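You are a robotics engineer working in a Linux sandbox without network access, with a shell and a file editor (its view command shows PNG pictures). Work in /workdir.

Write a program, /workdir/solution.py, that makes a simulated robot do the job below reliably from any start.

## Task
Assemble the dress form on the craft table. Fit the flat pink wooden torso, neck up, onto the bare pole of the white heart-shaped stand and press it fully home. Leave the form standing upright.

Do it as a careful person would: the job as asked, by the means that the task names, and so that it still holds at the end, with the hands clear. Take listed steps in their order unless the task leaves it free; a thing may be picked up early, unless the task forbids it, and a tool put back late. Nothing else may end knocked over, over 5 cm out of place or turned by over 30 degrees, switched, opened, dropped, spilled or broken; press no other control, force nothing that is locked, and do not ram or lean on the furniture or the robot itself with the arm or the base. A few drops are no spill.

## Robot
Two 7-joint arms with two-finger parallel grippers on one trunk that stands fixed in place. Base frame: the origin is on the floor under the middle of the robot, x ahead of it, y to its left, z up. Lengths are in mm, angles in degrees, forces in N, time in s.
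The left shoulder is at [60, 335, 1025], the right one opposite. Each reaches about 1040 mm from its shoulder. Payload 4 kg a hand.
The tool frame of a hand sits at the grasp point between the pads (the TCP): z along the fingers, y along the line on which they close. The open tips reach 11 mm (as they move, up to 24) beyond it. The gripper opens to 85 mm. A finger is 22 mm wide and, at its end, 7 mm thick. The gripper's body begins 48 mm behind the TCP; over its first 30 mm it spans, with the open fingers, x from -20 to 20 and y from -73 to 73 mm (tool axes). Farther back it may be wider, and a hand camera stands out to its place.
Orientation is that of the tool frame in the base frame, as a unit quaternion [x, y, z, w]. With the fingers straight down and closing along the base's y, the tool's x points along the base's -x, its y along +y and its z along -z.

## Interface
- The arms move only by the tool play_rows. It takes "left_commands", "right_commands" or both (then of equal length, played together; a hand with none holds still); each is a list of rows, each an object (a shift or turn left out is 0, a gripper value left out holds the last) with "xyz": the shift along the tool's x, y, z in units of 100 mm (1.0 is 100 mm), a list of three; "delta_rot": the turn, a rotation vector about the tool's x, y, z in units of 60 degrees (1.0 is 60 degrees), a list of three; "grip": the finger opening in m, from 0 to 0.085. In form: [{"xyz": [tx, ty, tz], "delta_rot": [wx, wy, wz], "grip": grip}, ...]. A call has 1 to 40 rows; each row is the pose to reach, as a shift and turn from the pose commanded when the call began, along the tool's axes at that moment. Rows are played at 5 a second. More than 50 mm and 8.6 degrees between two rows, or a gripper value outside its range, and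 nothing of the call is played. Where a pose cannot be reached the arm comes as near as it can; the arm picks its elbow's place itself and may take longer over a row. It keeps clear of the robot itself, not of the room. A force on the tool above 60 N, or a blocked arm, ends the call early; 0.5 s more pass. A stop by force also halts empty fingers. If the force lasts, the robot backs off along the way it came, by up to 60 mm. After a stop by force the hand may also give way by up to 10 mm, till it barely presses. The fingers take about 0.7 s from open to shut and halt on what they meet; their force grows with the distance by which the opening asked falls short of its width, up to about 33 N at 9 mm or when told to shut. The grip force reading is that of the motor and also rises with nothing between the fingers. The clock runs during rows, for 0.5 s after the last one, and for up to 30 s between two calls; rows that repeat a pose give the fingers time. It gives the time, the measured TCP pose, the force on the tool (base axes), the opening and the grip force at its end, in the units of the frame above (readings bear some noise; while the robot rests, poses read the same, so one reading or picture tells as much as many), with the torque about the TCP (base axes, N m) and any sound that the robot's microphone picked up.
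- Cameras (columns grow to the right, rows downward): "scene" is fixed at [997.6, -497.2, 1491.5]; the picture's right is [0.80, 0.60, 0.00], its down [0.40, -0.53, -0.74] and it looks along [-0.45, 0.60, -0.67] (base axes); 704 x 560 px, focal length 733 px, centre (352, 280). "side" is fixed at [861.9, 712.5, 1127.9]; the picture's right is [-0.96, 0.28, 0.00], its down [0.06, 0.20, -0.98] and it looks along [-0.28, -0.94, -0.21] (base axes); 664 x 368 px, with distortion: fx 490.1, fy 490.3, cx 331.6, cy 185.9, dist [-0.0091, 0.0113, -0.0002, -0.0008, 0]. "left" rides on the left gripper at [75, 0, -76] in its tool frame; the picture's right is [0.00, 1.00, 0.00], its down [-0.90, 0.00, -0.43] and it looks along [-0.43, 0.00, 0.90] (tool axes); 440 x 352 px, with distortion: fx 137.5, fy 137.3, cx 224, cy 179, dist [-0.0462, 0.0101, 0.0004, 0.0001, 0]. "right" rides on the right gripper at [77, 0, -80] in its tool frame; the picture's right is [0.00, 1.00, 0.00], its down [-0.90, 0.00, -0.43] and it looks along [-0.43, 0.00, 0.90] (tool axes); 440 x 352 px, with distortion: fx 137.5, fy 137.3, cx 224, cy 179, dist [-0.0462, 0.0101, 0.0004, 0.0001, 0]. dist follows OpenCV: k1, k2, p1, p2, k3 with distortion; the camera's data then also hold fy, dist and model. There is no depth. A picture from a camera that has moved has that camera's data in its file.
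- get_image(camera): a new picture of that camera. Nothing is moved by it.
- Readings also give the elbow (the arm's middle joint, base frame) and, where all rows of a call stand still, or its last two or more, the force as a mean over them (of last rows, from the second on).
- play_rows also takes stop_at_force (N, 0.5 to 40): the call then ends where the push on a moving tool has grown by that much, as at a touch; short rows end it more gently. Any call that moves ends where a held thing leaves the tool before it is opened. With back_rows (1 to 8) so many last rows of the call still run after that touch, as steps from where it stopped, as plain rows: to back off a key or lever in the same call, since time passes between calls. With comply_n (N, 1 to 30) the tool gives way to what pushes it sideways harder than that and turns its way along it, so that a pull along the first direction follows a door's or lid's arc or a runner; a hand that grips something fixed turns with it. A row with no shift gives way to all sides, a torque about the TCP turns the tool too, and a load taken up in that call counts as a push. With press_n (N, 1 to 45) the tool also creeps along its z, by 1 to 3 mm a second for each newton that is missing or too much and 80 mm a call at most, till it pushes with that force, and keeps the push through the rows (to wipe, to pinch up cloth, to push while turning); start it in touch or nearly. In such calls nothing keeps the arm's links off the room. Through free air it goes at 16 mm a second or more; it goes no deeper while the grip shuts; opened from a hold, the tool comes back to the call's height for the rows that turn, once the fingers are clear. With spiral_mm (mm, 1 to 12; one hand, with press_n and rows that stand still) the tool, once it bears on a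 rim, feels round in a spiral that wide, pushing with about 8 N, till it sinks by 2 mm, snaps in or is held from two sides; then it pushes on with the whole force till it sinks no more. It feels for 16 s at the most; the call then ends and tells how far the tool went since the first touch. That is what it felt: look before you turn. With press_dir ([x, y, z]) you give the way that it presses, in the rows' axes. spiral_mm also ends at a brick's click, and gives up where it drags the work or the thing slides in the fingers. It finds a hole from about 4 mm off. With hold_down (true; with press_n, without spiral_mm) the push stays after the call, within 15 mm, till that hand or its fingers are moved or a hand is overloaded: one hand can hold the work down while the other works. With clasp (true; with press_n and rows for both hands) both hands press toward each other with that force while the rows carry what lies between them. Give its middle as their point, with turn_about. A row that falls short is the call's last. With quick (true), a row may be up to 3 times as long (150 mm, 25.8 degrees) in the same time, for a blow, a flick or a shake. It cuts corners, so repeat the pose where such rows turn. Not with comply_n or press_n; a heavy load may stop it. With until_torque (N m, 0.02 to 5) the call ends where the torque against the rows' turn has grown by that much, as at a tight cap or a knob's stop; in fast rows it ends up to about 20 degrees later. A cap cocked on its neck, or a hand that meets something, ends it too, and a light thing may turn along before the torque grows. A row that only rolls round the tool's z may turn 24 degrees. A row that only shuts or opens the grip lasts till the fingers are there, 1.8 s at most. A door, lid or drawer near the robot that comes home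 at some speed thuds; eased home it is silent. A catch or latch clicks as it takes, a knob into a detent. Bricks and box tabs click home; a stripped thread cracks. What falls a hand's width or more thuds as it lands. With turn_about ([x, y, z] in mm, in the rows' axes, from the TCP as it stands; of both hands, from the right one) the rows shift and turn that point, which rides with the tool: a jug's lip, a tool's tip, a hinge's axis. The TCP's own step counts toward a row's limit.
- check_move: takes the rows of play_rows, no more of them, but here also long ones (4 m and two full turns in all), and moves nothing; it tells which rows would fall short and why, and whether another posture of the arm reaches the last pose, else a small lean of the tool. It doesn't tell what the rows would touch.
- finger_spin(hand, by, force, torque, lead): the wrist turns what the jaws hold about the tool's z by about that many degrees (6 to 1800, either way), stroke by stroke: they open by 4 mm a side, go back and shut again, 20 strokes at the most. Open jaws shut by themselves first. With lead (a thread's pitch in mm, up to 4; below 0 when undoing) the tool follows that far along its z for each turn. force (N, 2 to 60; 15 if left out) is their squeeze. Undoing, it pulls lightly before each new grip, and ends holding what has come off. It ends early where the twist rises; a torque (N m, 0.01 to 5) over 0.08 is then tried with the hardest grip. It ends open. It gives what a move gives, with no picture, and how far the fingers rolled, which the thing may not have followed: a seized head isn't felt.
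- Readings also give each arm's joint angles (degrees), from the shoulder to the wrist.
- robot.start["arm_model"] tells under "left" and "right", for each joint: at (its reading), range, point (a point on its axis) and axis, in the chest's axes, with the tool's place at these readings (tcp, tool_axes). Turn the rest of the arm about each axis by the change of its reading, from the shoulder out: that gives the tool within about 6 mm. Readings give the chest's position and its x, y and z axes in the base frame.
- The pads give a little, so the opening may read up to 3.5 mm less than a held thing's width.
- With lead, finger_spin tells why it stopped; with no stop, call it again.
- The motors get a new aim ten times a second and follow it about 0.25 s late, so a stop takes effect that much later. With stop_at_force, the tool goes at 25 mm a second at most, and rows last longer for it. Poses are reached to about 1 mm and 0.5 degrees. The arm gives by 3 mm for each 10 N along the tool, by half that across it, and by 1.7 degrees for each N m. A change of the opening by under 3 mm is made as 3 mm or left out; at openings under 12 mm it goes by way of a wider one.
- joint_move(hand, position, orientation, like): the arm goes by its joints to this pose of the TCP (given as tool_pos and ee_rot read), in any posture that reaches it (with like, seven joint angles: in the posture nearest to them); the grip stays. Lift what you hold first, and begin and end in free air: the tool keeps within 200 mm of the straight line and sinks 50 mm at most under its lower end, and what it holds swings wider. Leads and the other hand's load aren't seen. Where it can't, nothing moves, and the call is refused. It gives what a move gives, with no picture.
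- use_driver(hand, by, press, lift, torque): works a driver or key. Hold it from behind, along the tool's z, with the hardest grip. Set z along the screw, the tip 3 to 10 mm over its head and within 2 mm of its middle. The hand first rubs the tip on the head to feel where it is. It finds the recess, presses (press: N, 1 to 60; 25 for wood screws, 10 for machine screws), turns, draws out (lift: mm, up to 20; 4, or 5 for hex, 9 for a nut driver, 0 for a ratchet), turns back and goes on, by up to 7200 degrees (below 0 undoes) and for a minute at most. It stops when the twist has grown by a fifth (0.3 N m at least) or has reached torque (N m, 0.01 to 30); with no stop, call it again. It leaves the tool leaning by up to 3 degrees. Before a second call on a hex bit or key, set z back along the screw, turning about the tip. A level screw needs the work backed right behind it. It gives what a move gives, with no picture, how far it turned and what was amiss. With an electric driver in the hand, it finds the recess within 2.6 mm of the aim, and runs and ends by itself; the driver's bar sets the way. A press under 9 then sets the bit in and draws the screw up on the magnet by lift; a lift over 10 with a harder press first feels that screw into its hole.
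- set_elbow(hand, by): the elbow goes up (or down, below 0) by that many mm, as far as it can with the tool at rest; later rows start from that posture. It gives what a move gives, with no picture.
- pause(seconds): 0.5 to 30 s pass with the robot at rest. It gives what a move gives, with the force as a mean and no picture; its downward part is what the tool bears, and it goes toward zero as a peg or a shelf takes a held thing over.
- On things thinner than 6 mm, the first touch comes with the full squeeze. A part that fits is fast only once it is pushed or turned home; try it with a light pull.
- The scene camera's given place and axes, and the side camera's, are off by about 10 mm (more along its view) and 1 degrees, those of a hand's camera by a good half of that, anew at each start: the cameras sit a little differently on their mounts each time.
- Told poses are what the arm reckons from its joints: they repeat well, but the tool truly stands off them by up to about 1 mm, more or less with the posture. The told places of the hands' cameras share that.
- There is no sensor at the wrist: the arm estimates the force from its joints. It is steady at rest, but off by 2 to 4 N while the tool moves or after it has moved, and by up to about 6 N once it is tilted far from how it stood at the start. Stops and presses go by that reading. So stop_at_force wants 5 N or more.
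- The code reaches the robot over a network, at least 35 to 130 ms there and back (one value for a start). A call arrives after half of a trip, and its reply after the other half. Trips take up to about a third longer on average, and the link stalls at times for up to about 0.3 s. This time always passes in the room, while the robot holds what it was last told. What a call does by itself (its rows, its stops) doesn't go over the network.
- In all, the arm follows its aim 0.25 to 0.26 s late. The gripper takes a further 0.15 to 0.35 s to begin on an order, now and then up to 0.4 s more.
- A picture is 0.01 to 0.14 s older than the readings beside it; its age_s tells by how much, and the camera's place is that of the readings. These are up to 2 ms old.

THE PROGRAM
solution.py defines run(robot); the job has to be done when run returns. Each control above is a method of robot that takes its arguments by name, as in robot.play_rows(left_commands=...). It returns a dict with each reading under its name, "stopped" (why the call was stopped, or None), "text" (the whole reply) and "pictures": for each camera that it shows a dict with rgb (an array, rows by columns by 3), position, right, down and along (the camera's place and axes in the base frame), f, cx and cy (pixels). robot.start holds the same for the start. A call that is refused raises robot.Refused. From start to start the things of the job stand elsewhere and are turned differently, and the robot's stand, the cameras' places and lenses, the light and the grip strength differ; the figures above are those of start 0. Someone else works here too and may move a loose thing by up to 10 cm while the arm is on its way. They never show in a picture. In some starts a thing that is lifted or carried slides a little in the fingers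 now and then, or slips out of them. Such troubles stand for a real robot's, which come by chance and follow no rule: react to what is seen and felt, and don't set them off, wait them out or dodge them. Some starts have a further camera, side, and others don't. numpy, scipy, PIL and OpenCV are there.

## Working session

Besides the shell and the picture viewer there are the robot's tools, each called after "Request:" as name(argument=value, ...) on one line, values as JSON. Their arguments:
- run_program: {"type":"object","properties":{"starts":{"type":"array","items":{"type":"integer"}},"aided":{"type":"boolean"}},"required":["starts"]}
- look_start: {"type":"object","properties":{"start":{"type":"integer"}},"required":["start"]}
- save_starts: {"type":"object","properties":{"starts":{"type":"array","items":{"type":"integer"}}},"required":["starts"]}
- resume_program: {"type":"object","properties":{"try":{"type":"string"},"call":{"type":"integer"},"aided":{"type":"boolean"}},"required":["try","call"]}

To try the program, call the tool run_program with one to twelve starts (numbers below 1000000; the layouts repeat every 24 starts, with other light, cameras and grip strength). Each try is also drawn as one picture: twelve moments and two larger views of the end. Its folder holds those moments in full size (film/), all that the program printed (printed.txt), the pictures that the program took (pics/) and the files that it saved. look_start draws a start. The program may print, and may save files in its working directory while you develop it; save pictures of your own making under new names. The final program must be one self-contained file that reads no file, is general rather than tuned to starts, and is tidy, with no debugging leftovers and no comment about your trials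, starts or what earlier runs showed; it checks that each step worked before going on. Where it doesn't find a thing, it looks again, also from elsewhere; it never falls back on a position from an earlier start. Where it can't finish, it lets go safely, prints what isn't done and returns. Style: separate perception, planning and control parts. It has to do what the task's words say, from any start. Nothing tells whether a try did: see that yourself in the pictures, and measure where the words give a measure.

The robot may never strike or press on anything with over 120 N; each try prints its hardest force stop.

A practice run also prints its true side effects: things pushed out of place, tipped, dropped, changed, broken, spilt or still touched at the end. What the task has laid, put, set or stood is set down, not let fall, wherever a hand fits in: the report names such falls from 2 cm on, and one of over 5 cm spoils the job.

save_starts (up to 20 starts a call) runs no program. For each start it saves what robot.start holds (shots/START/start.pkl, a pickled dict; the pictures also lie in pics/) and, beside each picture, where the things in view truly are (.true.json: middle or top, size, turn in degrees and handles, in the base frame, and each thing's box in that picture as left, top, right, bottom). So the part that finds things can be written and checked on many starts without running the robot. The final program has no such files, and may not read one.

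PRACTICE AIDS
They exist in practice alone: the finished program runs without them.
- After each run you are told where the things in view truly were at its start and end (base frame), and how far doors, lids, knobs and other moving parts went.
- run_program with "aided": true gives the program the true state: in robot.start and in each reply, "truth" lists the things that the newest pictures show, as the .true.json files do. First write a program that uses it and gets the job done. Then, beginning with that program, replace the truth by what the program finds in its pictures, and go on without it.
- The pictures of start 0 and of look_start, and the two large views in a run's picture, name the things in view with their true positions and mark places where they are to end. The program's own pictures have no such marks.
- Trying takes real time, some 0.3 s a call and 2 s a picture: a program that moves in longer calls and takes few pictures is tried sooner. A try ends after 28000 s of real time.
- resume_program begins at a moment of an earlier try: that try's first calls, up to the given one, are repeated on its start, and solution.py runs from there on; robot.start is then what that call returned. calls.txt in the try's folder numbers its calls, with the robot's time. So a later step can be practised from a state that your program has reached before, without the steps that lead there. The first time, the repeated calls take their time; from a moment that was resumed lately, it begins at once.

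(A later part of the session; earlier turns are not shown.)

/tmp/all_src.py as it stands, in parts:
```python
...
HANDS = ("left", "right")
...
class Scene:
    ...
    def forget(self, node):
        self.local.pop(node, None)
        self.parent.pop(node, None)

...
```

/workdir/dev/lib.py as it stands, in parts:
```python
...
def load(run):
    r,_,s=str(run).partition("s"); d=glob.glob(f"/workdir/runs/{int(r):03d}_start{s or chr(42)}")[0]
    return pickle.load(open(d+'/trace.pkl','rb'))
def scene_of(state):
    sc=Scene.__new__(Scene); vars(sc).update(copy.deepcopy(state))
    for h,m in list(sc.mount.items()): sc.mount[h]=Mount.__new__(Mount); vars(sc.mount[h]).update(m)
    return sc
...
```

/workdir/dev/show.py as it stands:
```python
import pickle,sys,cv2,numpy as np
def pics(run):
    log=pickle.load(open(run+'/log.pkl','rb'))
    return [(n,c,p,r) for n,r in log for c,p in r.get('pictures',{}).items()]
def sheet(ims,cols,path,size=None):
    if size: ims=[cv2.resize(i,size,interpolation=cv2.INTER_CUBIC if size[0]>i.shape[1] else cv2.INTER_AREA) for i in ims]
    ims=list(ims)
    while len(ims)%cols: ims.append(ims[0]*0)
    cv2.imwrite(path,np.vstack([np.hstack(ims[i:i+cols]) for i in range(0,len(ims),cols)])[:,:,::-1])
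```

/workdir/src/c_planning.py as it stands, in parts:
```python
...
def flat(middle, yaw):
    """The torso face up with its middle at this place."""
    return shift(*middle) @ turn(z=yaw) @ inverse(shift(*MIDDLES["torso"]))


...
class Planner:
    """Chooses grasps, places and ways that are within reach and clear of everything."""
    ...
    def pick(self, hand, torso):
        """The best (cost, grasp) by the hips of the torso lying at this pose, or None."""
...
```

Request:
run_program(starts=[0,1,2,6,9,13,14,18], aided=true)

```text
start 0: the program ran to its end; ended at 123 s after 99 calls; force stops 0; side effects: none; picture: runs/023_start0/film.png
truly, at the start (base frame, mm): heart-shaped stand middle [904.0, -16.0, 812.0], turned -126.0 degrees
truly, at the end (base frame, mm): heart-shaped stand middle [903.0, 61.0, 812.0], turned -129.0 degrees; pink torso middle [904.0, 60.0, 909.0], turned -135.0 degrees; white paper rose middle [1006.0, -81.0, 772.0], turned 135.0 degrees; white paper rose middle [1005.0, -128.0, 772.0], turned -127.0 degrees; green rose tray middle [1030.0, -105.0, 767.0], turned -90.0 degrees; white paper rose middle [1055.0, -80.0, 772.0], turned -171.0 degrees; white paper rose middle [1054.0, -129.0, 772.0], turned -9.0 degrees; pearl-trimmed dress form middle [1183.0, 161.0, 872.0], turned -102.0 degrees; peach-rose dress form middle [1161.0, 249.0, 779.0], turned -83.0 degrees; small craft tongs middle [1082.0, -180.0, 766.0], turned 0.0 degrees; pink paper rose middle [1130.0, -80.0, 772.0], turned 18.0 degrees; kraft paper sheet middle [1196.0, 240.0, 761.0], its own corners [[985.0, 477.0, 760.0], [985.0, -12.0, 760.0], [1406.0, -11.0, 760.0], [1407.0, 476.0, 760.0]], 100% lying open; pink paper rose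 middle [1130.0, -130.0, 772.0], turned -136.0 degrees; pink rose tray middle [1155.0, -105.0, 767.0], turned -90.0 degrees; pink paper rose middle [1179.0, -81.0, 772.0], turned -88.0 degrees; glue gun switch middle [1144.0, -280.0, 859.0], slid to -0.0 (shut 0.0, open 7.0)
truly, parts that move: glue gun switch slides from 0 (shut) to 7 (open) mm: -0 at the start, -0 to -0 on the way, -0 at the end; glue gun trigger turns from 0 (shut) to 20 (open) degrees: -0 at the start, -0 to -0 on the way, -0 at the end
Setback: the torso slipped out of the fingers
Setback: EXPERIMENT drop (-20, 50, 0) /workdir/runs/023_start0
Setback: the stand is not where it was
The dress form is assembled. misses 0

start 1: the program ran to its end; ended at 239 s after 173 calls; force stops 0; side effects: none; picture: runs/023_start1/film.png
truly, at the start (base frame, mm): heart-shaped stand middle [845.0, -83.0, 812.0], turned 59.0 degrees
truly, at the end (base frame, mm): heart-shaped stand middle [841.0, -85.0, 812.0], turned 58.0 degrees; pink torso middle [839.0, -84.0, 909.0], turned -142.0 degrees; white paper rose middle [1056.0, -31.0, 772.0], turned 135.0 degrees; white paper rose middle [1055.0, -79.0, 772.0], turned -127.0 degrees; green rose tray middle [1080.0, -55.0, 767.0], turned -90.0 degrees; white paper rose middle [1105.0, -31.0, 772.0], turned -171.0 degrees; white paper rose middle [1104.0, -79.0, 772.0], turned -9.0 degrees; small craft tongs middle [1132.0, -130.0, 766.0], turned 0.0 degrees; pink paper rose middle [1180.0, -30.0, 772.0], turned 18.0 degrees; pink paper rose middle [1180.0, -80.0, 772.0], turned -136.0 degrees
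truly, parts that move: glue gun switch slides from 0 (shut) to 7 (open) mm: -0 at the start, -0 to -0 on the way, -0 at the end; glue gun trigger turns from 0 (shut) to 20 (open) degrees: -0 at the start, -0 to -0 on the way, -0 at the end; glue stick in the gun slides from 0 (shut) to 52 (open) mm: 0 at the start, 0 to 0 on the way, 0 at the end
Setback: EXPERIMENT drop (0, 0, 0) /workdir/runs/023_start1
Setback: the torso is not in the fingers as it was
Setback: the torso is not in the fingers as it was
Setback: the fingers did not close on the torso
Setback: the fingers did not close on the torso
The dress form is assembled. misses 0

start 2: the program ran to its end; ended at 86 s after 72 calls; force stops 0; side effects: none; picture: runs/023_start2/film.png
truly, at the start (base frame, mm): heart-shaped stand middle [822.0, -244.0, 812.0], turned -95.0 degrees
truly, at the end (base frame, mm): heart-shaped stand middle [821.0, -244.0, 812.0], turned -95.0 degrees; pink torso middle [908.0, -217.0, 766.0], turned -78.0 degrees
truly, parts that move: glue gun switch slides from 0 (shut) to 7 (open) mm: -0 at the start, -0 to -0 on the way, -0 at the end; glue gun trigger turns from 0 (shut) to 20 (open) degrees: -0 at the start, -0 to -0 on the way, -0 at the end; glue stick in the gun slides from 0 (shut) to 52 (open) mm: 0 at the start, 0 to 0 on the way, 0 at the end
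Setback: EXPERIMENT drop (0, 25, 0) /workdir/runs/023_start2
Setback: the torso slipped out of the fingers
Setback: the parts are out of reach
Setback: the parts are out of reach
Setback: the parts are out of reach
Setback: the parts are out of reach
Not done: the torso is not pressed home on the stand's pole. misses 0

start 6: the program ran to its end; ended at 83 s after 72 calls; force stops 0; side effects: none; picture: runs/023_start6/film.png
truly, at the start (base frame, mm): heart-shaped stand middle [814.0, -28.0, 812.0], turned 94.0 degrees
truly, at the end (base frame, mm): heart-shaped stand middle [804.0, -36.0, 812.0], turned 92.0 degrees; pink torso middle [867.0, -29.0, 771.0], turned -40.0 degrees
truly, parts that move: glue gun trigger turns from 0 (shut) to 20 (open) degrees: -0 at the start, -0 to -0 on the way, -0 at the end
Setback: EXPERIMENT drop (0, 0, -18) /workdir/runs/023_start6
Setback: the torso slipped out of the fingers
Setback: the parts are out of reach
Setback: the parts are out of reach
Setback: the parts are out of reach
Setback: the parts are out of reach
Not done: the torso is not pressed home on the stand's pole. misses 0

start 9: the program ran to its end; ended at 184 s after 145 calls; force stops 0; side effects: none; picture: runs/023_start9/film.png
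truly, at the start (base frame, mm): heart-shaped stand middle [866.0, -303.0, 812.0], turned 157.0 degrees; pink torso middle [773.0, 130.0, 766.0], turned -90.0 degrees
truly, at the end (base frame, mm): heart-shaped stand middle [863.0, -302.0, 812.0], turned 157.0 degrees; pink torso middle [862.0, -304.0, 909.0], turned -38.0 degrees; white paper rose middle [1005.0, -129.0, 772.0], turned -127.0 degrees; white paper rose middle [1006.0, -81.0, 772.0], turned 135.0 degrees; silicone mat middle [1095.0, -280.0, 761.0], turned -90.0 degrees; glue gun middle [1102.0, -280.0, 809.0], turned 180.0 degrees; green rose tray middle [1030.0, -105.0, 767.0], turned -90.0 degrees; spray box middle [1060.0, -600.0, 782.0], turned -90.0 degrees; white paper rose middle [1054.0, -129.0, 772.0], turned -9.0 degrees; heat tool middle [1132.0, -415.0, 785.0], turned 180.0 degrees; small craft tongs middle [1082.0, -180.0, 766.0], turned 0.0 degrees; heat tool switch middle [1160.0, -415.0, 812.0], slid to 0.0 (shut 0.0, open 7.0); white paper rose middle [1055.0, -81.0, 772.0], turned -171.0 degrees; glue stick in the gun middle [1180.0, -280.0, 851.0], slid to 0.0 (shut 0.0, open 52.0); pink paper rose middle [1130.0, -130.0, 772.0], turned -136.0 degrees; cap of the peach spray middle [1210.0, -530.0, 870.0], turned -90.0 degrees
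truly, parts that move: glue stick in the gun slides from 0 (shut) to 52 (open) mm: 0 at the start, 0 to 0 on the way, 0 at the end; heat tool switch slides from 0 (shut) to 7 (open) mm: 0 at the start, 0 to 0 on the way, 0 at the end; glue gun switch slides from 0 (shut) to 7 (open) mm: -0 at the start, -0 to -0 on the way, -0 at the end; glue gun trigger turns from 0 (shut) to 20 (open) degrees: -0 at the start, -0 to -0 on the way, -0 at the end
Setback: EXPERIMENT drop (0, 0, 0) /workdir/runs/023_start9
Setback: the torso is not in the fingers as it was
Setback: the torso is not in the fingers as it was
Setback: the torso slipped out of the fingers
Setback: the torso slipped out of the fingers
The dress form is assembled. misses 0

start 13: the program ran to its end; ended at 125 s after 98 calls; force stops 0; side effects: none; picture: runs/023_start13/film.png
truly, at the start (base frame, mm): heart-shaped stand middle [782.0, 27.0, 812.0], turned -98.0 degrees; pink torso middle [723.0, 130.0, 766.0], turned -90.0 degrees
truly, at the end (base frame, mm): heart-shaped stand middle [819.0, 95.0, 812.0], turned -98.0 degrees; pink torso middle [822.0, 95.0, 909.0], turned -130.0 degrees; white paper rose middle [956.0, -81.0, 772.0], turned 135.0 degrees; white paper rose middle [955.0, -129.0, 772.0], turned -127.0 degrees; green rose tray middle [980.0, -105.0, 767.0], turned -90.0 degrees; white paper rose middle [1005.0, -80.0, 772.0], turned -171.0 degrees; white paper rose middle [1004.0, -129.0, 772.0], turned -9.0 degrees; pearl-trimmed dress form middle [1133.0, 161.0, 872.0], turned -102.0 degrees; peach-rose dress form middle [1111.0, 249.0, 779.0], turned -83.0 degrees; small craft tongs middle [1032.0, -180.0, 766.0], turned 0.0 degrees; pink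 paper rose middle [1080.0, -80.0, 772.0], turned 18.0 degrees; kraft paper sheet middle [1146.0, 240.0, 761.0], its own corners [[936.0, 477.0, 760.0], [935.0, -12.0, 760.0], [1356.0, -12.0, 760.0], [1357.0, 476.0, 760.0]], 100% lying open; pink paper rose middle [1080.0, -130.0, 772.0], turned -136.0 degrees
truly, parts that move: glue gun trigger turns from 0 (shut) to 20 (open) degrees: -0 at the start, -0 to -0 on the way, -0 at the end; glue gun switch slides from 0 (shut) to 7 (open) mm: -0 at the start, -0 to -0 on the way, -0 at the end
Setback: the torso slipped out of the fingers
Setback: EXPERIMENT drop (-20, 50, 0) /workdir/runs/023_start13
Setback: the stand is not where it was
The dress form is assembled. misses 1

start 14: the program ran to its end; ended at 102 s after 73 calls; force stops 0; side effects: none; picture: runs/023_start14/film.png
truly, at the start (base frame, mm): heart-shaped stand middle [839.0, -320.0, 812.0], turned 81.0 degrees
truly, at the end (base frame, mm): heart-shaped stand middle [782.0, -401.0, 812.0], turned 75.0 degrees; pink torso middle [779.0, -401.0, 909.0], turned -156.0 degrees; white paper rose middle [1055.0, -129.0, 772.0], turned -127.0 degrees; white paper rose middle [1056.0, -81.0, 772.0], turned 135.0 degrees; green rose tray middle [1080.0, -105.0, 767.0], turned -90.0 degrees; white paper rose middle [1104.0, -129.0, 772.0], turned -9.0 degrees; small craft tongs middle [1132.0, -180.0, 766.0], turned 0.0 degrees
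truly, parts that move: glue stick in the gun slides from 0 (shut) to 52 (open) mm: 0 at the start, 0 to 0 on the way, 0 at the end; glue gun switch slides from 0 (shut) to 7 (open) mm: -0 at the start, -0 to -0 on the way, -0 at the end; heat tool switch slides from 0 (shut) to 7 (open) mm: 0 at the start, 0 to 0 on the way, 0 at the end
Setback: EXPERIMENT drop (0, 25, 0) /workdir/runs/023_start14
Setback: the stand is not where it was
The dress form is assembled. misses 0

start 18: the program ran to its end; ended at 101 s after 84 calls; force stops 0; side effects: torso pink on the floor; picture: runs/023_start18/film.png
truly, at the start (base frame, mm): heart-shaped stand middle [766.0, -76.0, 812.0], turned 69.0 degrees
truly, at the end (base frame, mm): heart-shaped stand middle [766.0, -76.0, 812.0], turned 69.0 degrees
truly, parts that move: glue gun trigger turns from 0 (shut) to 20 (open) degrees: -0 at the start, -0 to -0 on the way, -0 at the end; glue gun switch slides from 0 (shut) to 7 (open) mm: -0 at the start, -0 to -0 on the way, -0 at the end; glue stick in the gun slides from 0 (shut) to 52 (open) mm: 0 at the start, 0 to 0 on the way, 0 at the end
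Setback: EXPERIMENT drop (-20, 50, 0) /workdir/runs/023_start18
Setback: the torso slipped out of the fingers
Setback: the parts are out of reach
Setback: the parts are out of reach
Setback: the parts are out of reach
Setback: the parts are out of reach
Not done: the torso is not pressed home on the stand's pole. misses 0
```

```bash
cd /workdir; for s in 2 6 18; do echo == $s; grep -n -A22 "EXPERIMENT" runs/023_start$s/trace.txt | cut -c1-200 | tail -19; done
```

```text
== 2
68-        truth pink  [822.0, -243.0, 946.0] -143.0 3
69-      fit 14 #42 left stand 0.87 [ 825.07 -244.79  760.47] yaw -94.3 moved [ 0.38 -0.65  0.15  0.03  0.02  0.32] table table 760.4
70-      fit 15 #42 left torso 0.94 [ 822.42 -243.52  945.96] yaw 37.1 moved [ 4.29 -0.18  0.35 -0.09  0.12  2.78] right table 760.5
71-      fit 16 #43 right stand 0.93 [ 823.98 -244.41  760.61] yaw -94.4 moved [-0.11 -0.45  0.06 -0.01  0.01  0.03] table table 760.5
72-      fit 17 #43 right torso 1.00 [ 822.37 -243.72  945.59] yaw 37.2 moved [ 0.06 -0.29  0.04  0.06  0.08  0.05] right table 760.5
73-      WATCH off [ 1.06  1.96 24.73] in torso xz [ 3.32 -0.88] grasp [-3.37 67.51] dip 28.5
74-   #44 t64.2 play_ right x7 [806.9, -225.8, 956.7] F [-1.5, -1.4, 0.0] gap 12.0 30.7 q [-34, 59, -54, 86, -33, 5, -93]  
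75-   #45 t65.8 play_ right x2 [806.9, -225.6, 957.0] F [-1.2, -0.6, 1.2] gap 40.5 0.1 q [-34, 59, -54, 86, -33, 5, -93] thud 
76-   #46 t67.1 play_ right x2 [806.9, -225.6, 957.0] F [-1.1, -0.8, 1.1] gap 0.0 22.1 q [-34, 59, -54, 86, -33, 5, -93]  
77-<< SETBACK thread the torso slipped out of the fingers
78-<< SETBACK fit_torso the torso slipped out of the fingers
79-Setback: the torso slipped out of the fingers
80->> fetch [] t67.1
81->> survey [] t67.1
82-   #48 t70.3 play_ left x13 [624.3, 191.1, 950.2] F [1.4, 1.2, -1.3] gap 85.1 0.2 q [20, 23, 2, 118, -56, -9, 48]  
83-        truth heart [821.0, -244.0, 812.0] -95.0 0
84-        truth pink  [908.0, -217.0, 766.0] -78.0 90
85-      fit 18 #49 left stand 0.83 [ 823.73 -244.12  760.69] yaw -93.9 moved [0.07 0.   0.1  0.   0.   0.48] table table 760.6
86-      spot left torso [(908.0, -210.0, 0.12), (1018.0, -62.0, -0.11), (998.0, -120.0, -0.09), (844.0, -211.0, 0.07), (1026.0, -136.0, -0.08)]
== 6
70-        truth pink  [813.0, -29.0, 946.0] -138.0 0
71-      fit 14 #42 left stand 0.87 [814.23 -29.24 760.05] yaw 93.8 moved [ 0.39  0.04  0.16 -0.   -0.    0.4 ] table table 759.9
72-      fit 15 #42 left torso 0.87 [813.27 -28.99 946.18] yaw 42.2 moved [ 1.59  1.55  0.27 -0.06 -0.04  0.14] right table 760.0
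73-      fit 16 #43 right stand 0.95 [812.45 -27.7  760.41] yaw 93.9 moved [ 1.32  0.92  0.28 -0.   -0.01  0.17] table table 760.3
74-      fit 17 #43 right torso 0.91 [813.57 -29.01 945.66] yaw 42.3 moved [ 0.08 -0.2   0.12  0.    0.07  0.03] right table 760.3
75-      WATCH off [ 1.77 -1.28 24.91] in torso xz [0.68 2.15] grasp [-5.42 65.03] dip 25.3
76-   #44 t61.1 play_ right x6 [809.3, -30.2, 937.0] F [1.1, 0.3, 1.0] gap 12.0 31.9 q [-19, 97, -106, 82, -57, -44, -26]  
77-   #45 t62.7 play_ right x2 [809.3, -30.3, 936.9] F [0.9, 0.3, 1.5] gap 40.5 0.1 q [-19, 97, -106, 82, -57, -44, -26]  
78-   #46 t64.1 play_ right x2 [809.3, -30.2, 936.9] F [0.7, 0.5, 1.5] gap 0.0 23.0 q [-19, 97, -106, 82, -57, -44, -26]  
79-<< SETBACK thread the torso slipped out of the fingers
80-<< SETBACK fit_torso the torso slipped out of the fingers
81-Setback: the torso slipped out of the fingers
82->> fetch [] t64.1
83->> survey [] t64.1
84-   #48 t66.7 play_ left x9 [622.8, 190.8, 953.9] F [-0.8, 0.1, 1.4] gap 85.3 0.0 q [17, 23, -1, 118, -61, -10, 52]  
85-        truth heart [804.0, -36.0, 812.0] 92.0 0
86-        truth pink  [867.0, -29.0, 771.0] -40.0 92
87-      fit 18 #49 left stand 0.14 [812.15 -27.35 760.41] yaw 93.9 moved [0. 0. 0. 0. 0. 0.] table table 760.3
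88-      spot left stand [(799.0, -36.0, -0.55), (1010.0, -71.0, -0.16), (887.0, -15.0, -0.38), (993.0, -97.0, -0.14), (998.0, -140.0, -0.47)]
== 18
70-        truth pink  [762.0, -75.0, 945.0] -140.0 0
71-      fit 14 #42 left stand 0.87 [762.62 -74.72 759.86] yaw 68.9 moved [-0.49  0.71  0.19 -0.01 -0.    0.42] table table 759.8
72-      fit 15 #42 left torso 0.92 [761.23 -74.94 943.64] yaw 40.2 moved [-0.79 -1.03  0.03 -0.   -0.08 -0.21] right table 759.8
73-      fit 16 #43 right stand 0.93 [762.57 -74.92 759.93] yaw 69.1 moved [-0.34  0.17  0.05 -0.01  0.01  0.05] table table 759.8
74-      fit 17 #43 right torso 1.00 [760.98 -75.07 943.28] yaw 40.2 moved [ 0.14 -0.36 -0.28  0.21  0.    0.07] right table 759.8
75-      WATCH off [-1.75 -0.17 23.02] in torso xz [-1.46 -1.07] grasp [-2.04 68.99] dip 25.1
76-   #44 t63.8 play_ right x11 [713.2, -50.9, 958.0] F [-2.6, 3.5, -1.7] gap 12.0 41.6 q [-24, 98, -110, 104, -47, -58, -41]  
77-   #45 t65.2 play_ right x2 [713.3, -50.9, 958.0] F [-2.7, 3.5, -1.4] gap 39.9 0.1 q [-24, 98, -110, 104, -47, -58, -41]  
78-   #46 t67.0 play_ right x2 [713.3, -50.9, 958.0] F [-2.7, 3.5, -1.4] gap 0.0 33.6 q [-24, 98, -110, 104, -47, -58, -41]  
79-<< SETBACK thread the torso slipped out of the fingers
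80-<< SETBACK fit_torso the torso slipped out of the fingers
81-Setback: the torso slipped out of the fingers
82->> fetch [] t67.0
83->> survey [] t67.0
84-   #48 t69.7 play_ left x10 [625.5, 189.9, 949.7] F [0.2, -0.3, 0.5] gap 85.2 0.0 q [28, 23, 12, 117, -39, -6, 29] thud, thud, thud 
85-        truth heart [766.0, -76.0, 812.0] 69.0 0
86-      fit 18 #49 left stand 0.95 [762.72 -74.63 759.9 ] yaw 69.0 moved [ 0.24 -0.03 -0.01  0.    0.   -0.08] table table 759.8
87-      spot left torso [(1026.0, -64.0, -0.11), (992.0, -100.0, -0.14), (994.0, -262.0, 0.16), (1028.0, -134.0, -0.11), (1028.0, -296.0, 0.17)]
88-      fit 19 #49 left torso 0.49 [ 994.   -261.66  765.82] yaw 0.0 moved [0. 0. 0. 0. 0. 0.] table table 759.8
```

View /workdir/runs/023_start6/film.png

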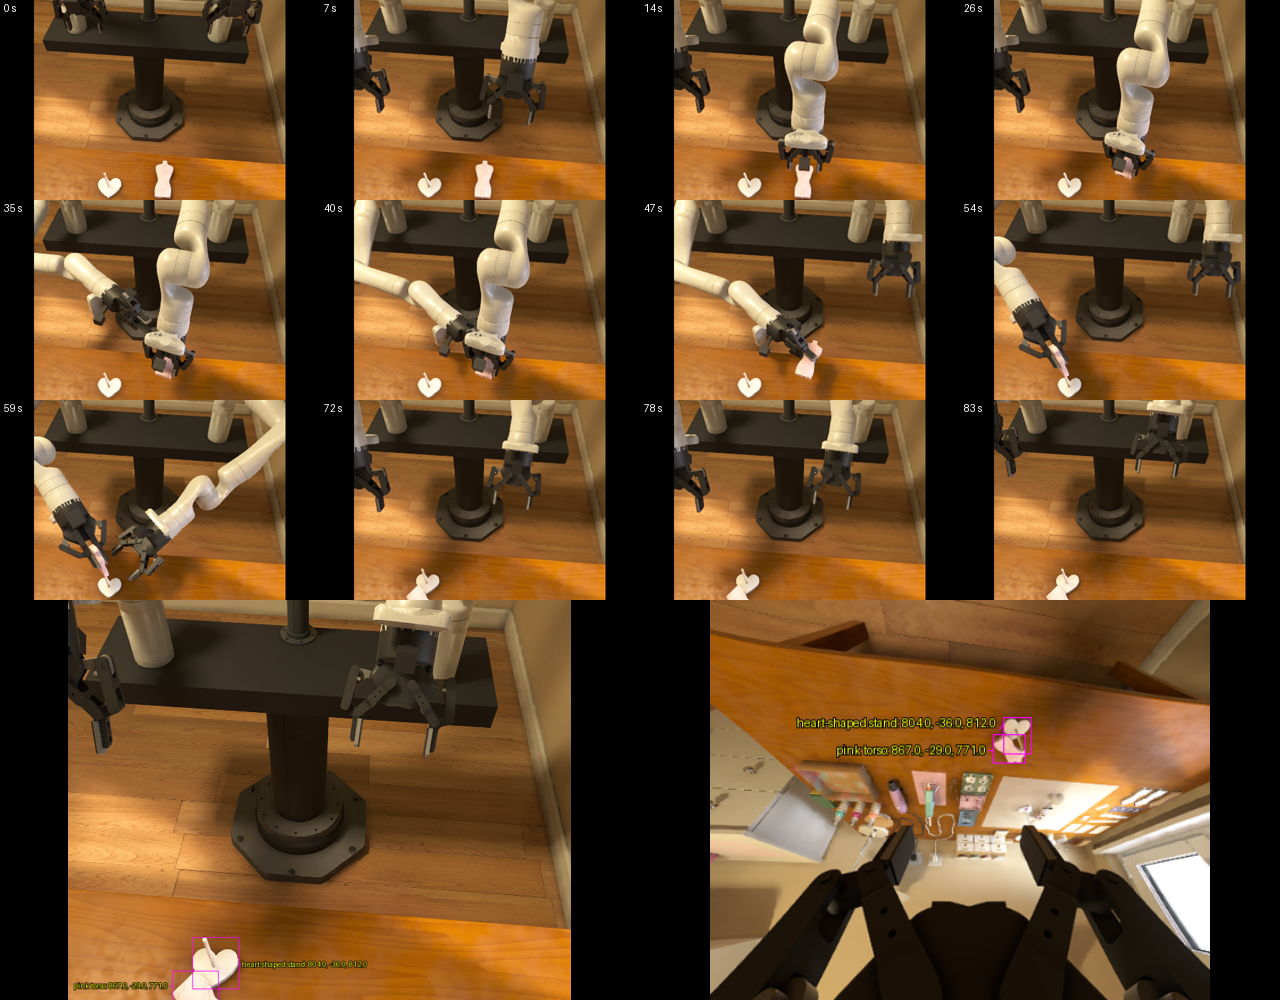

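View /workdir/runs/023_start18/film.png

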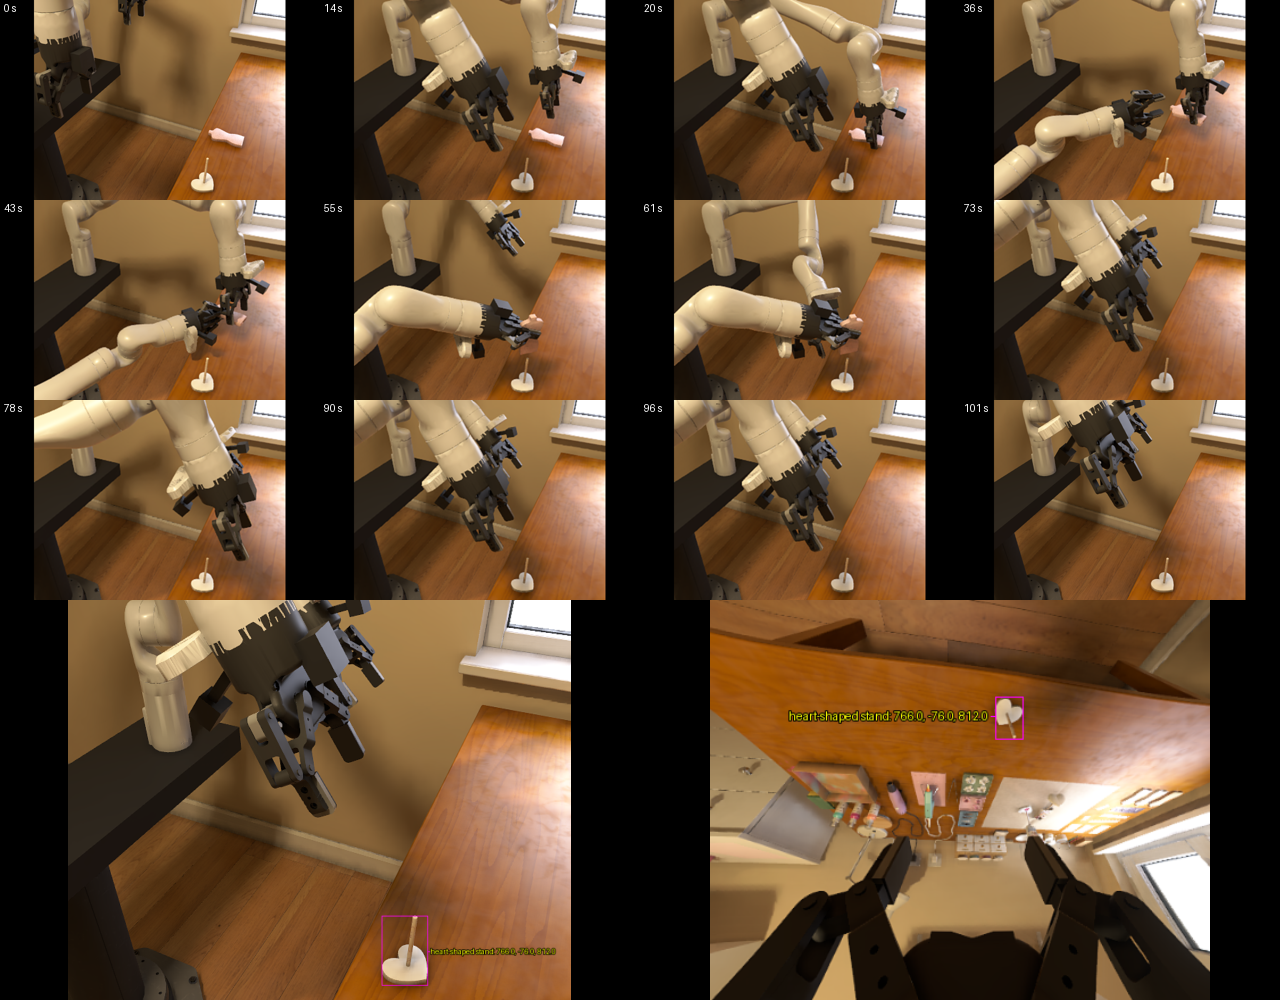

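```bash
cd /workdir; for f in runs/02[0-3]*/trace.txt; do if grep -q "held thing" $f; then echo == $f; grep -B1 "held thing" $f | cut -c1-190; grep -A12 "held thing" $f | grep -E "fit .* torso" | head -1| cut -c1-120; fi; done; sed -n '/EXPERIMENT/,$p' runs/023_start1/trace.txt | grep -v truth | cut -c1-170 | head -70
```

```text
== runs/021_start5/trace.txt
>> step_aside ['right'] t23.7
   #20 t25.3 play_ left x7 [766.9, 151.4, 859.6] F [-0.4, 0.8, -0.4] gap 3.6 1.8 q [18, 61, 12, 42, -11, 68, 2]  stopped in row 5 (left hand): the held thing left the tool; the commanded pos
      fit 9 #23 left torso 1.00 [742.4  113.39 766.06] yaw 95.2 moved [-1.22 -0.68 -0.16  0.02  0.01 -0.8 ] table table 
== runs/022_start10/trace.txt
   #35 t52.6 play_ right x9 [709.7, 139.2, 955.9] F [-0.8, -0.7, -3.0] gap 12.1 45.0 q [-1, 74, -52, 92, 30, -46, -58]  
   #37 t55.9 play_ right x21 [794.1, -180.9, 956.7] F [0.7, 0.6, -1.4] gap 0.0 31.4 q [-38, 71, -67, 94, 7, -11, -93] thud stopped in row 14 (right hand): the held thing left the tool; the c
      fit 14 #40 left torso 0.98 [ 753.41 -119.33  766.07] yaw 39.2 moved [-4.26 -0.04 -0.01  0.03  0.   -2.83] table ta
== runs/022_start16/trace.txt
   #35 t50.6 play_ right x9 [751.3, 178.2, 956.8] F [2.8, 1.2, -2.4] gap 12.0 33.2 q [-3, 101, -92, 79, 13, -25, -1]  
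   #37 t53.5 play_ right x19 [767.5, -8.4, 956.3] F [1.8, 0.4, 0.2] gap 0.0 26.4 q [-23, 94, -96, 93, -36, -35, -23] thud stopped in row 12 (right hand): the held thing left the tool; the co
      fit 14 #40 left torso 0.98 [802.41  23.98 765.64] yaw 48.5 moved [-0.63 -1.16 -0.   -0.    0.01  0.46] table table
== runs/022_start19/trace.txt
>> step_aside ['right'] t24.3
   #20 t25.8 play_ left x5 [795.5, 172.6, 869.3] F [0.3, 1.5, 0.6] gap 0.0 18.2 q [16, 60, 12, 43, -13, 63, 9]  stopped in row 5 (left hand): the held thing left the tool; the commanded pose
      fit 9 #23 left torso 1.00 [779.72 175.07 765.58] yaw 82.3 moved [-2.81 -0.14 -0.05  0.01 -0.   -1.67] table table 
== runs/023_start0/trace.txt
   #17 t23.0 play_ left x2 [809.8, 129.8, 785.0] F [-2.1, -0.2, -1.0] gap 47.7 32.9 q [20, 70, 13, 35, -9, 61, -14]  
   #18 t24.3 play_ left x5 [809.6, 129.6, 814.6] F [-2.4, -0.9, -2.4] gap 30.0 1.6 q [20, 68, 13, 34, -9, 64, -14]  stopped in row 5 (left hand): the held thing left the tool; the commanded 
      fit 9 #21 left torso 0.99 [776.02 129.25 766.5 ] yaw 90.2 moved [-0.58 -0.36 -0.08  0.01  0.    0.17] table table 
== runs/023_start13/trace.txt
>> step_aside ['right'] t25.5
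   #20 t27.7 play_ left x5 [768.1, 169.2, 867.7] F [-0.4, -0.4, 1.1] gap 0.0 17.0 q [8, 61, -17, 41, 15, 69, -4]  stopped in row 5 (left hand): the held thing left the tool; the commanded po
      fit 9 #23 left torso 0.99 [744.21 173.83 764.5 ] yaw 75.7 moved [-2.81 -0.57 -0.1   0.02  0.   -2.31] table table 
== runs/023_start9/trace.txt
   #62 t81.7 play_ left x18 [637.0, 352.1, 948.2] F [-0.5, -0.7, -0.8] gap 85.2 0.0 q [-14, 24, -14, 118, -29, -7, 33]  
   #64 t84.5 play_ right x22 [802.5, -72.5, 914.1] F [-2.5, -2.4, 0.0] gap 0.0 29.1 q [-29, 90, -79, 89, -4, -18, -43]  stopped in row 12 (right hand): the held thing left the tool; the comm
--
>> step_aside ['left'] t108.0
   #84 t109.7 play_ right x11 [828.1, -121.9, 846.3] F [-1.1, 0.8, -0.4] gap 32.0 2.1 q [1, 74, -64, 41, -108, -67, 146]  stopped in row 6 (right hand): the held thing left the tool; the com
      fit 26 #67 left torso 0.98 [ 795.69 -109.04  765.75] yaw 69.8 moved [-3.89 -0.42 -0.07  0.   -0.01 -2.22] table ta
Setback: EXPERIMENT drop (0, 0, 0) /workdir/runs/023_start1
      fit 14 #42 left stand 0.86 [844.57 -82.26 760.44] yaw 58.8 moved [-0.25  0.37  0.16 -0.   -0.    0.61] table table 760.4
      fit 15 #42 left torso 0.88 [843.56 -82.57 946.87] yaw 37.9 moved [ 0.26  1.67  0.08 -0.01  0.08  0.24] right table 760.4
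      fit 16 #43 right stand 0.95 [844.01 -81.82 760.54] yaw 58.9 moved [-0.02  0.31  0.07 -0.01 -0.    0.1 ] table table 760.5
      fit 17 #43 right torso 0.96 [843.61 -82.56 946.49] yaw 37.9 moved [ 0.2  -0.32 -0.15  0.15  0.03  0.04] right table 760.4
      WATCH off [ 0.13 -0.77 25.67] in torso xz [-0.15  0.71] grasp [-3.65 66.47] dip 25.6
   #44 t61.9 play_ right x2 [841.0, -82.7, 956.6] F [0.6, -0.9, 2.6] gap 12.0 38.9 q [-19, 101, -118, 78, -55, -52, -18]  
   #45 t63.5 play_ right x2 [841.0, -82.7, 956.8] F [0.6, -0.8, 1.7] gap 40.3 0.0 q [-19, 100, -118, 78, -56, -52, -17]  
   #46 t65.1 play_ right x2 [841.0, -82.8, 956.7] F [0.7, -0.9, 1.6] gap 12.0 38.8 q [-19, 100, -118, 78, -56, -52, -17]  
      fit 18 #47 left stand 0.81 [844.12 -81.87 760.58] yaw 58.8 moved [-0.19 -0.32  0.11 -0.    0.   -0.17] table table 760.5
      fit 19 #47 left torso 0.25 [843.97 -81.24 946.62] yaw 37.9 moved [0. 0. 0. 0. 0. 0.] right table 760.5
      fit 20 #47 left torso 0.36 [843.97 -81.24 946.62] yaw 37.9 moved [0. 0. 0. 0. 0. 0.] right table 760.5
<< SETBACK thread the torso is not in the fingers as it was
<< SETBACK fit_torso the torso is not in the fingers as it was
Setback: the torso is not in the fingers as it was
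>> fit_torso [] t65.1
>> present [] t65.1
>> step_aside ['left'] t65.1
   #50 t68.4 play_ left x10 [666.7, 169.5, 950.1] F [-1.0, -0.8, -1.2] gap 85.2 0.0 q [32, 28, 18, 109, -43, 0, 31]  
   #51 t69.4 play_ right x2 [841.1, -83.0, 956.7] F [-0.6, -0.5, 2.1] gap 12.0 38.9 q [-19, 100, -118, 78, -56, -52, -17]  
   #53 t70.5 play_ right x2 [841.1, -83.0, 956.7] F [-0.5, -0.5, 2.2] gap 12.0 38.6 q [-19, 100, -118, 78, -56, -52, -17]  
   #55 t73.4 play_ left x10 [768.9, 15.0, 932.6] F [1.9, -0.3, -1.1] gap 85.2 0.1 q [-22, 72, -64, 86, 19, -5, 49]  
      fit 21 #56 left stand 0.85 [844.58 -81.65 760.63] yaw 58.6 moved [ 0.43 -0.29  0.05 -0.01 -0.   -0.2 ] table table 760.5
   #57 t75.7 play_ left x8 [807.4, -37.8, 837.6] F [1.1, 0.7, -1.3] gap 85.2 0.1 q [-13, 86, -64, 72, 24, -5, 52]  
>> thread [np.float64(37.94243783417287)] t75.7
      fit 22 #58 left stand 0.82 [844.53 -81.97 760.68] yaw 58.7 moved [-0.3  -0.11  0.05 -0.   -0.    0.07] table table 760.6
      fit 23 #58 left torso 0.42 [844.09 -81.74 946.54] yaw 37.9 moved [0. 0. 0. 0. 0. 0.] right table 760.6
      fit 24 #58 left torso 0.37 [844.09 -81.74 946.54] yaw 37.9 moved [0. 0. 0. 0. 0. 0.] right table 760.6
<< SETBACK thread the torso is not in the fingers as it was
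<< SETBACK fit_torso the torso is not in the fingers as it was
Setback: the torso is not in the fingers as it was
>> put_back [] t75.7
   #60 t77.8 play_ right x6 [841.2, -83.4, 982.4] F [0.8, -1.2, 1.0] gap 12.0 38.9 q [-18, 98, -119, 77, -57, -54, -17]  
>> pass_over [] t77.8
>> step_aside ['left'] t77.8
   #62 t81.9 play_ left x16 [667.1, 460.7, 947.7] F [0.2, 0.2, -1.2] gap 85.2 0.1 q [-30, 29, -19, 110, -17, -2, 30]  
   #64 t86.4 play_ right x19 [785.8, 260.1, 852.5] F [2.2, -2.7, 1.5] gap 12.0 38.9 q [16, 119, -120, 53, 25, -11, 15]  
      fit 26 #65 right torso 0.85 [804.   255.01 852.19] yaw 94.0 moved [15.52 -5.22 -0.46  0.39  0.2  19.12] right table 760.6
   #67 t89.6 play_ left x9 [804.1, 259.0, 1026.7] F [-1.3, 1.4, -0.9] gap 64.3 0.0 q [5, 62, 7, 9, -10, 94, 11]  
      fit 27 #68 left torso 0.21 [803.85 255.17 852.44] yaw 94.2 moved [0. 0. 0. 0. 0. 0.] right table 760.6
   #70 t94.7 play_ left x21 [823.7, 256.8, 924.4] F [1.2, -0.5, 0.4] gap 64.3 0.1 q [8, 64, 10, 24, -7, 79, -8]  
   #71 t96.7 play_ left x7 [838.4, 257.7, 872.9] F [-1.6, -1.0, 3.9] gap 64.3 0.4 q [8, 68, 10, 24, -7, 74, -9]  
   #72 t99.0 play_ left x2 [840.7, 262.0, 877.3] F [0.7, 5.0, 6.6] gap 0.0 28.8 q [8, 68, 10, 24, -7, 74, -9]  
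   #73 t101.0 play_ left x2 [838.4, 257.8, 870.6] F [2.3, 0.7, 3.5] gap 65.5 0.0 q [8, 68, 10, 24, -7, 74, -9]  
   #74 t102.8 play_ left x6 [821.5, 255.6, 936.5] F [-0.1, 0.5, -0.6] gap 64.1 0.1 q [9, 63, 10, 24, -6, 80, -9]  
<< SETBACK pass_over the fingers did not close on the torso
<< SETBACK put_back the fingers did not close on the torso
Setback: the fingers did not close on the torso
>> put_back [] t102.8
   #75 t104.5 play_ right x6 [786.2, 258.8, 878.1] F [1.8, -1.5, 1.2] gap 12.0 39.0 q [14, 115, -114, 55, 20, -14, 15]  
>> pass_over [] t104.5
>> step_aside ['left'] t104.5
   #77 t109.3 play_ left x18 [626.2, 485.4, 949.6] F [-1.2, 0.8, -2.0] gap 85.2 0.1 q [-42, 27, -29, 115, -34, -4, 49]  
   #79 t110.6 play_ right x3 [778.3, 261.0, 853.1] F [2.2, -1.8, 3.1] gap 12.0 38.9 q [13, 115, -115, 46, 21, 7, 15]  
      fit 29 #80 right torso 0.83 [806.61 261.27 852.81] yaw 103.8 moved [-1.77 -9.86 -0.55  0.27  0.3  -1.03] right table 760.5
   #82 t114.5 play_ left x10 [802.5, 262.4, 1027.0] F [0.3, 1.0, 0.5] gap 64.1 0.0 q [8, 64, 32, 2, -27, 99, -20]  
      fit 30 #83 left torso 0.26 [806.46 261.59 853.03] yaw 103.9 moved [0. 0. 0. 0. 0. 0.] right table 760.5
   #85 t119.1 play_ left x17 [825.3, 267.1, 924.9] F [-1.7, -0.4, 0.3] gap 64.1 0.0 q [13, 65, 36, 25, -29, 80, -13]  
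   #86 t121.1 play_ left x7 [839.2, 270.0, 873.2] F [-1.6, 0.8, 3.1] gap 64.3 0.9 q [12, 68, 34, 26, -29, 75, -13]  
   #87 t122.9 play_ left x2 [840.7, 274.4, 878.0] F [2.2, 3.6, 6.7] gap 0.0 28.6 q [12, 69, 34, 24, -29, 76, -13]  
   #88 t124.5 play_ left x2 [839.0, 270.7, 872.7] F [-2.3, -1.0, 2.6] gap 64.3 0.6 q [12, 69, 34, 25, -29, 75, -13]  
   #89 t126.3 play_ left x6 [820.9, 267.5, 938.5] F [-0.4, -1.2, 0.0] gap 64.1 0.0 q [13, 64, 34, 24, -28, 81, -13]  
<< SETBACK pass_over the fingers did not close on the torso
<< SETBACK put_back the fingers did not close on the torso
Setback: the fingers did not close on the torso
>> put_back [] t126.3
   #90 t128.1 play_ right x6 [778.3, 261.8, 879.0] F [2.4, -3.2, -0.2] gap 12.0 38.7 q [11, 112, -111, 49, 19, 4, 11]  
>> pass_over [] t128.1
>> step_aside ['left'] t128.1
   #92 t131.5 play_ left x10 [629.1, 485.3, 950.0] F [-0.9, -0.6, -1.4] gap 85.2 0.2 q [-42, 28, -29, 114, -44, -4, 59]  
```

```bash
cd /workdir/dev; cat > t2.py <<'E'
from lib import *
log,fits=load('22s15')
sc=scene_of(fits[3][5]); pl=Planner(log[0][2],sc)
print(pl.upper_arm,pl.forearm,pl.hand_length,pl.shoulder)
sc.forget('stand')
for y in range(300,-451,-75):
    print('%5d'%y,' '.join('%3d'%round(100*np.mean([any(pl.pick(h,flat((x,y,766),yaw)) for h in HANDS) for yaw in range(0,360,20)])) for x in range(700,1001,25)))
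print('     ',*range(700,1001,25))
E
python t2.py
```

```text
420.7795860067358 314.4363528601615 309.5005492725336 {'left': array([  60.17,  335.39, 1024.7 ]), 'right': array([  56.13, -333.81, 1024.7 ])}
  300 100 100 100 100  89  78  67  61  44  33  11   0   0
  225 100 100 100 100  78  78  61  56  39  22   6   0   0
  150 100 100 100  89  78  67  56  50  33  11   0   0   0
   75 100 100 100 100  78  72  50  33  11   0   0   0   0
    0 100 100 100  89  89  67  56  22   0   0   0   0   0
  -75 100 100 100  89  83  67  50  33  11   0   0   0   0
 -150 100 100 100  89  78  67  56  44  28  11   0   0   0
 -225 100 100 100  94  78  78  61  56  39  17   0   0   0
 -300 100 100 100  89  89  78  67  50  44  28   6   0   0
 -375 100 100 100  89  89  78  67  50  44  28   6   0   0
 -450 100 100 100  94  78  78  56  56  39  17   0   0   0
      700 725 750 775 800 825 850 875 900 925 950 975 1000
```

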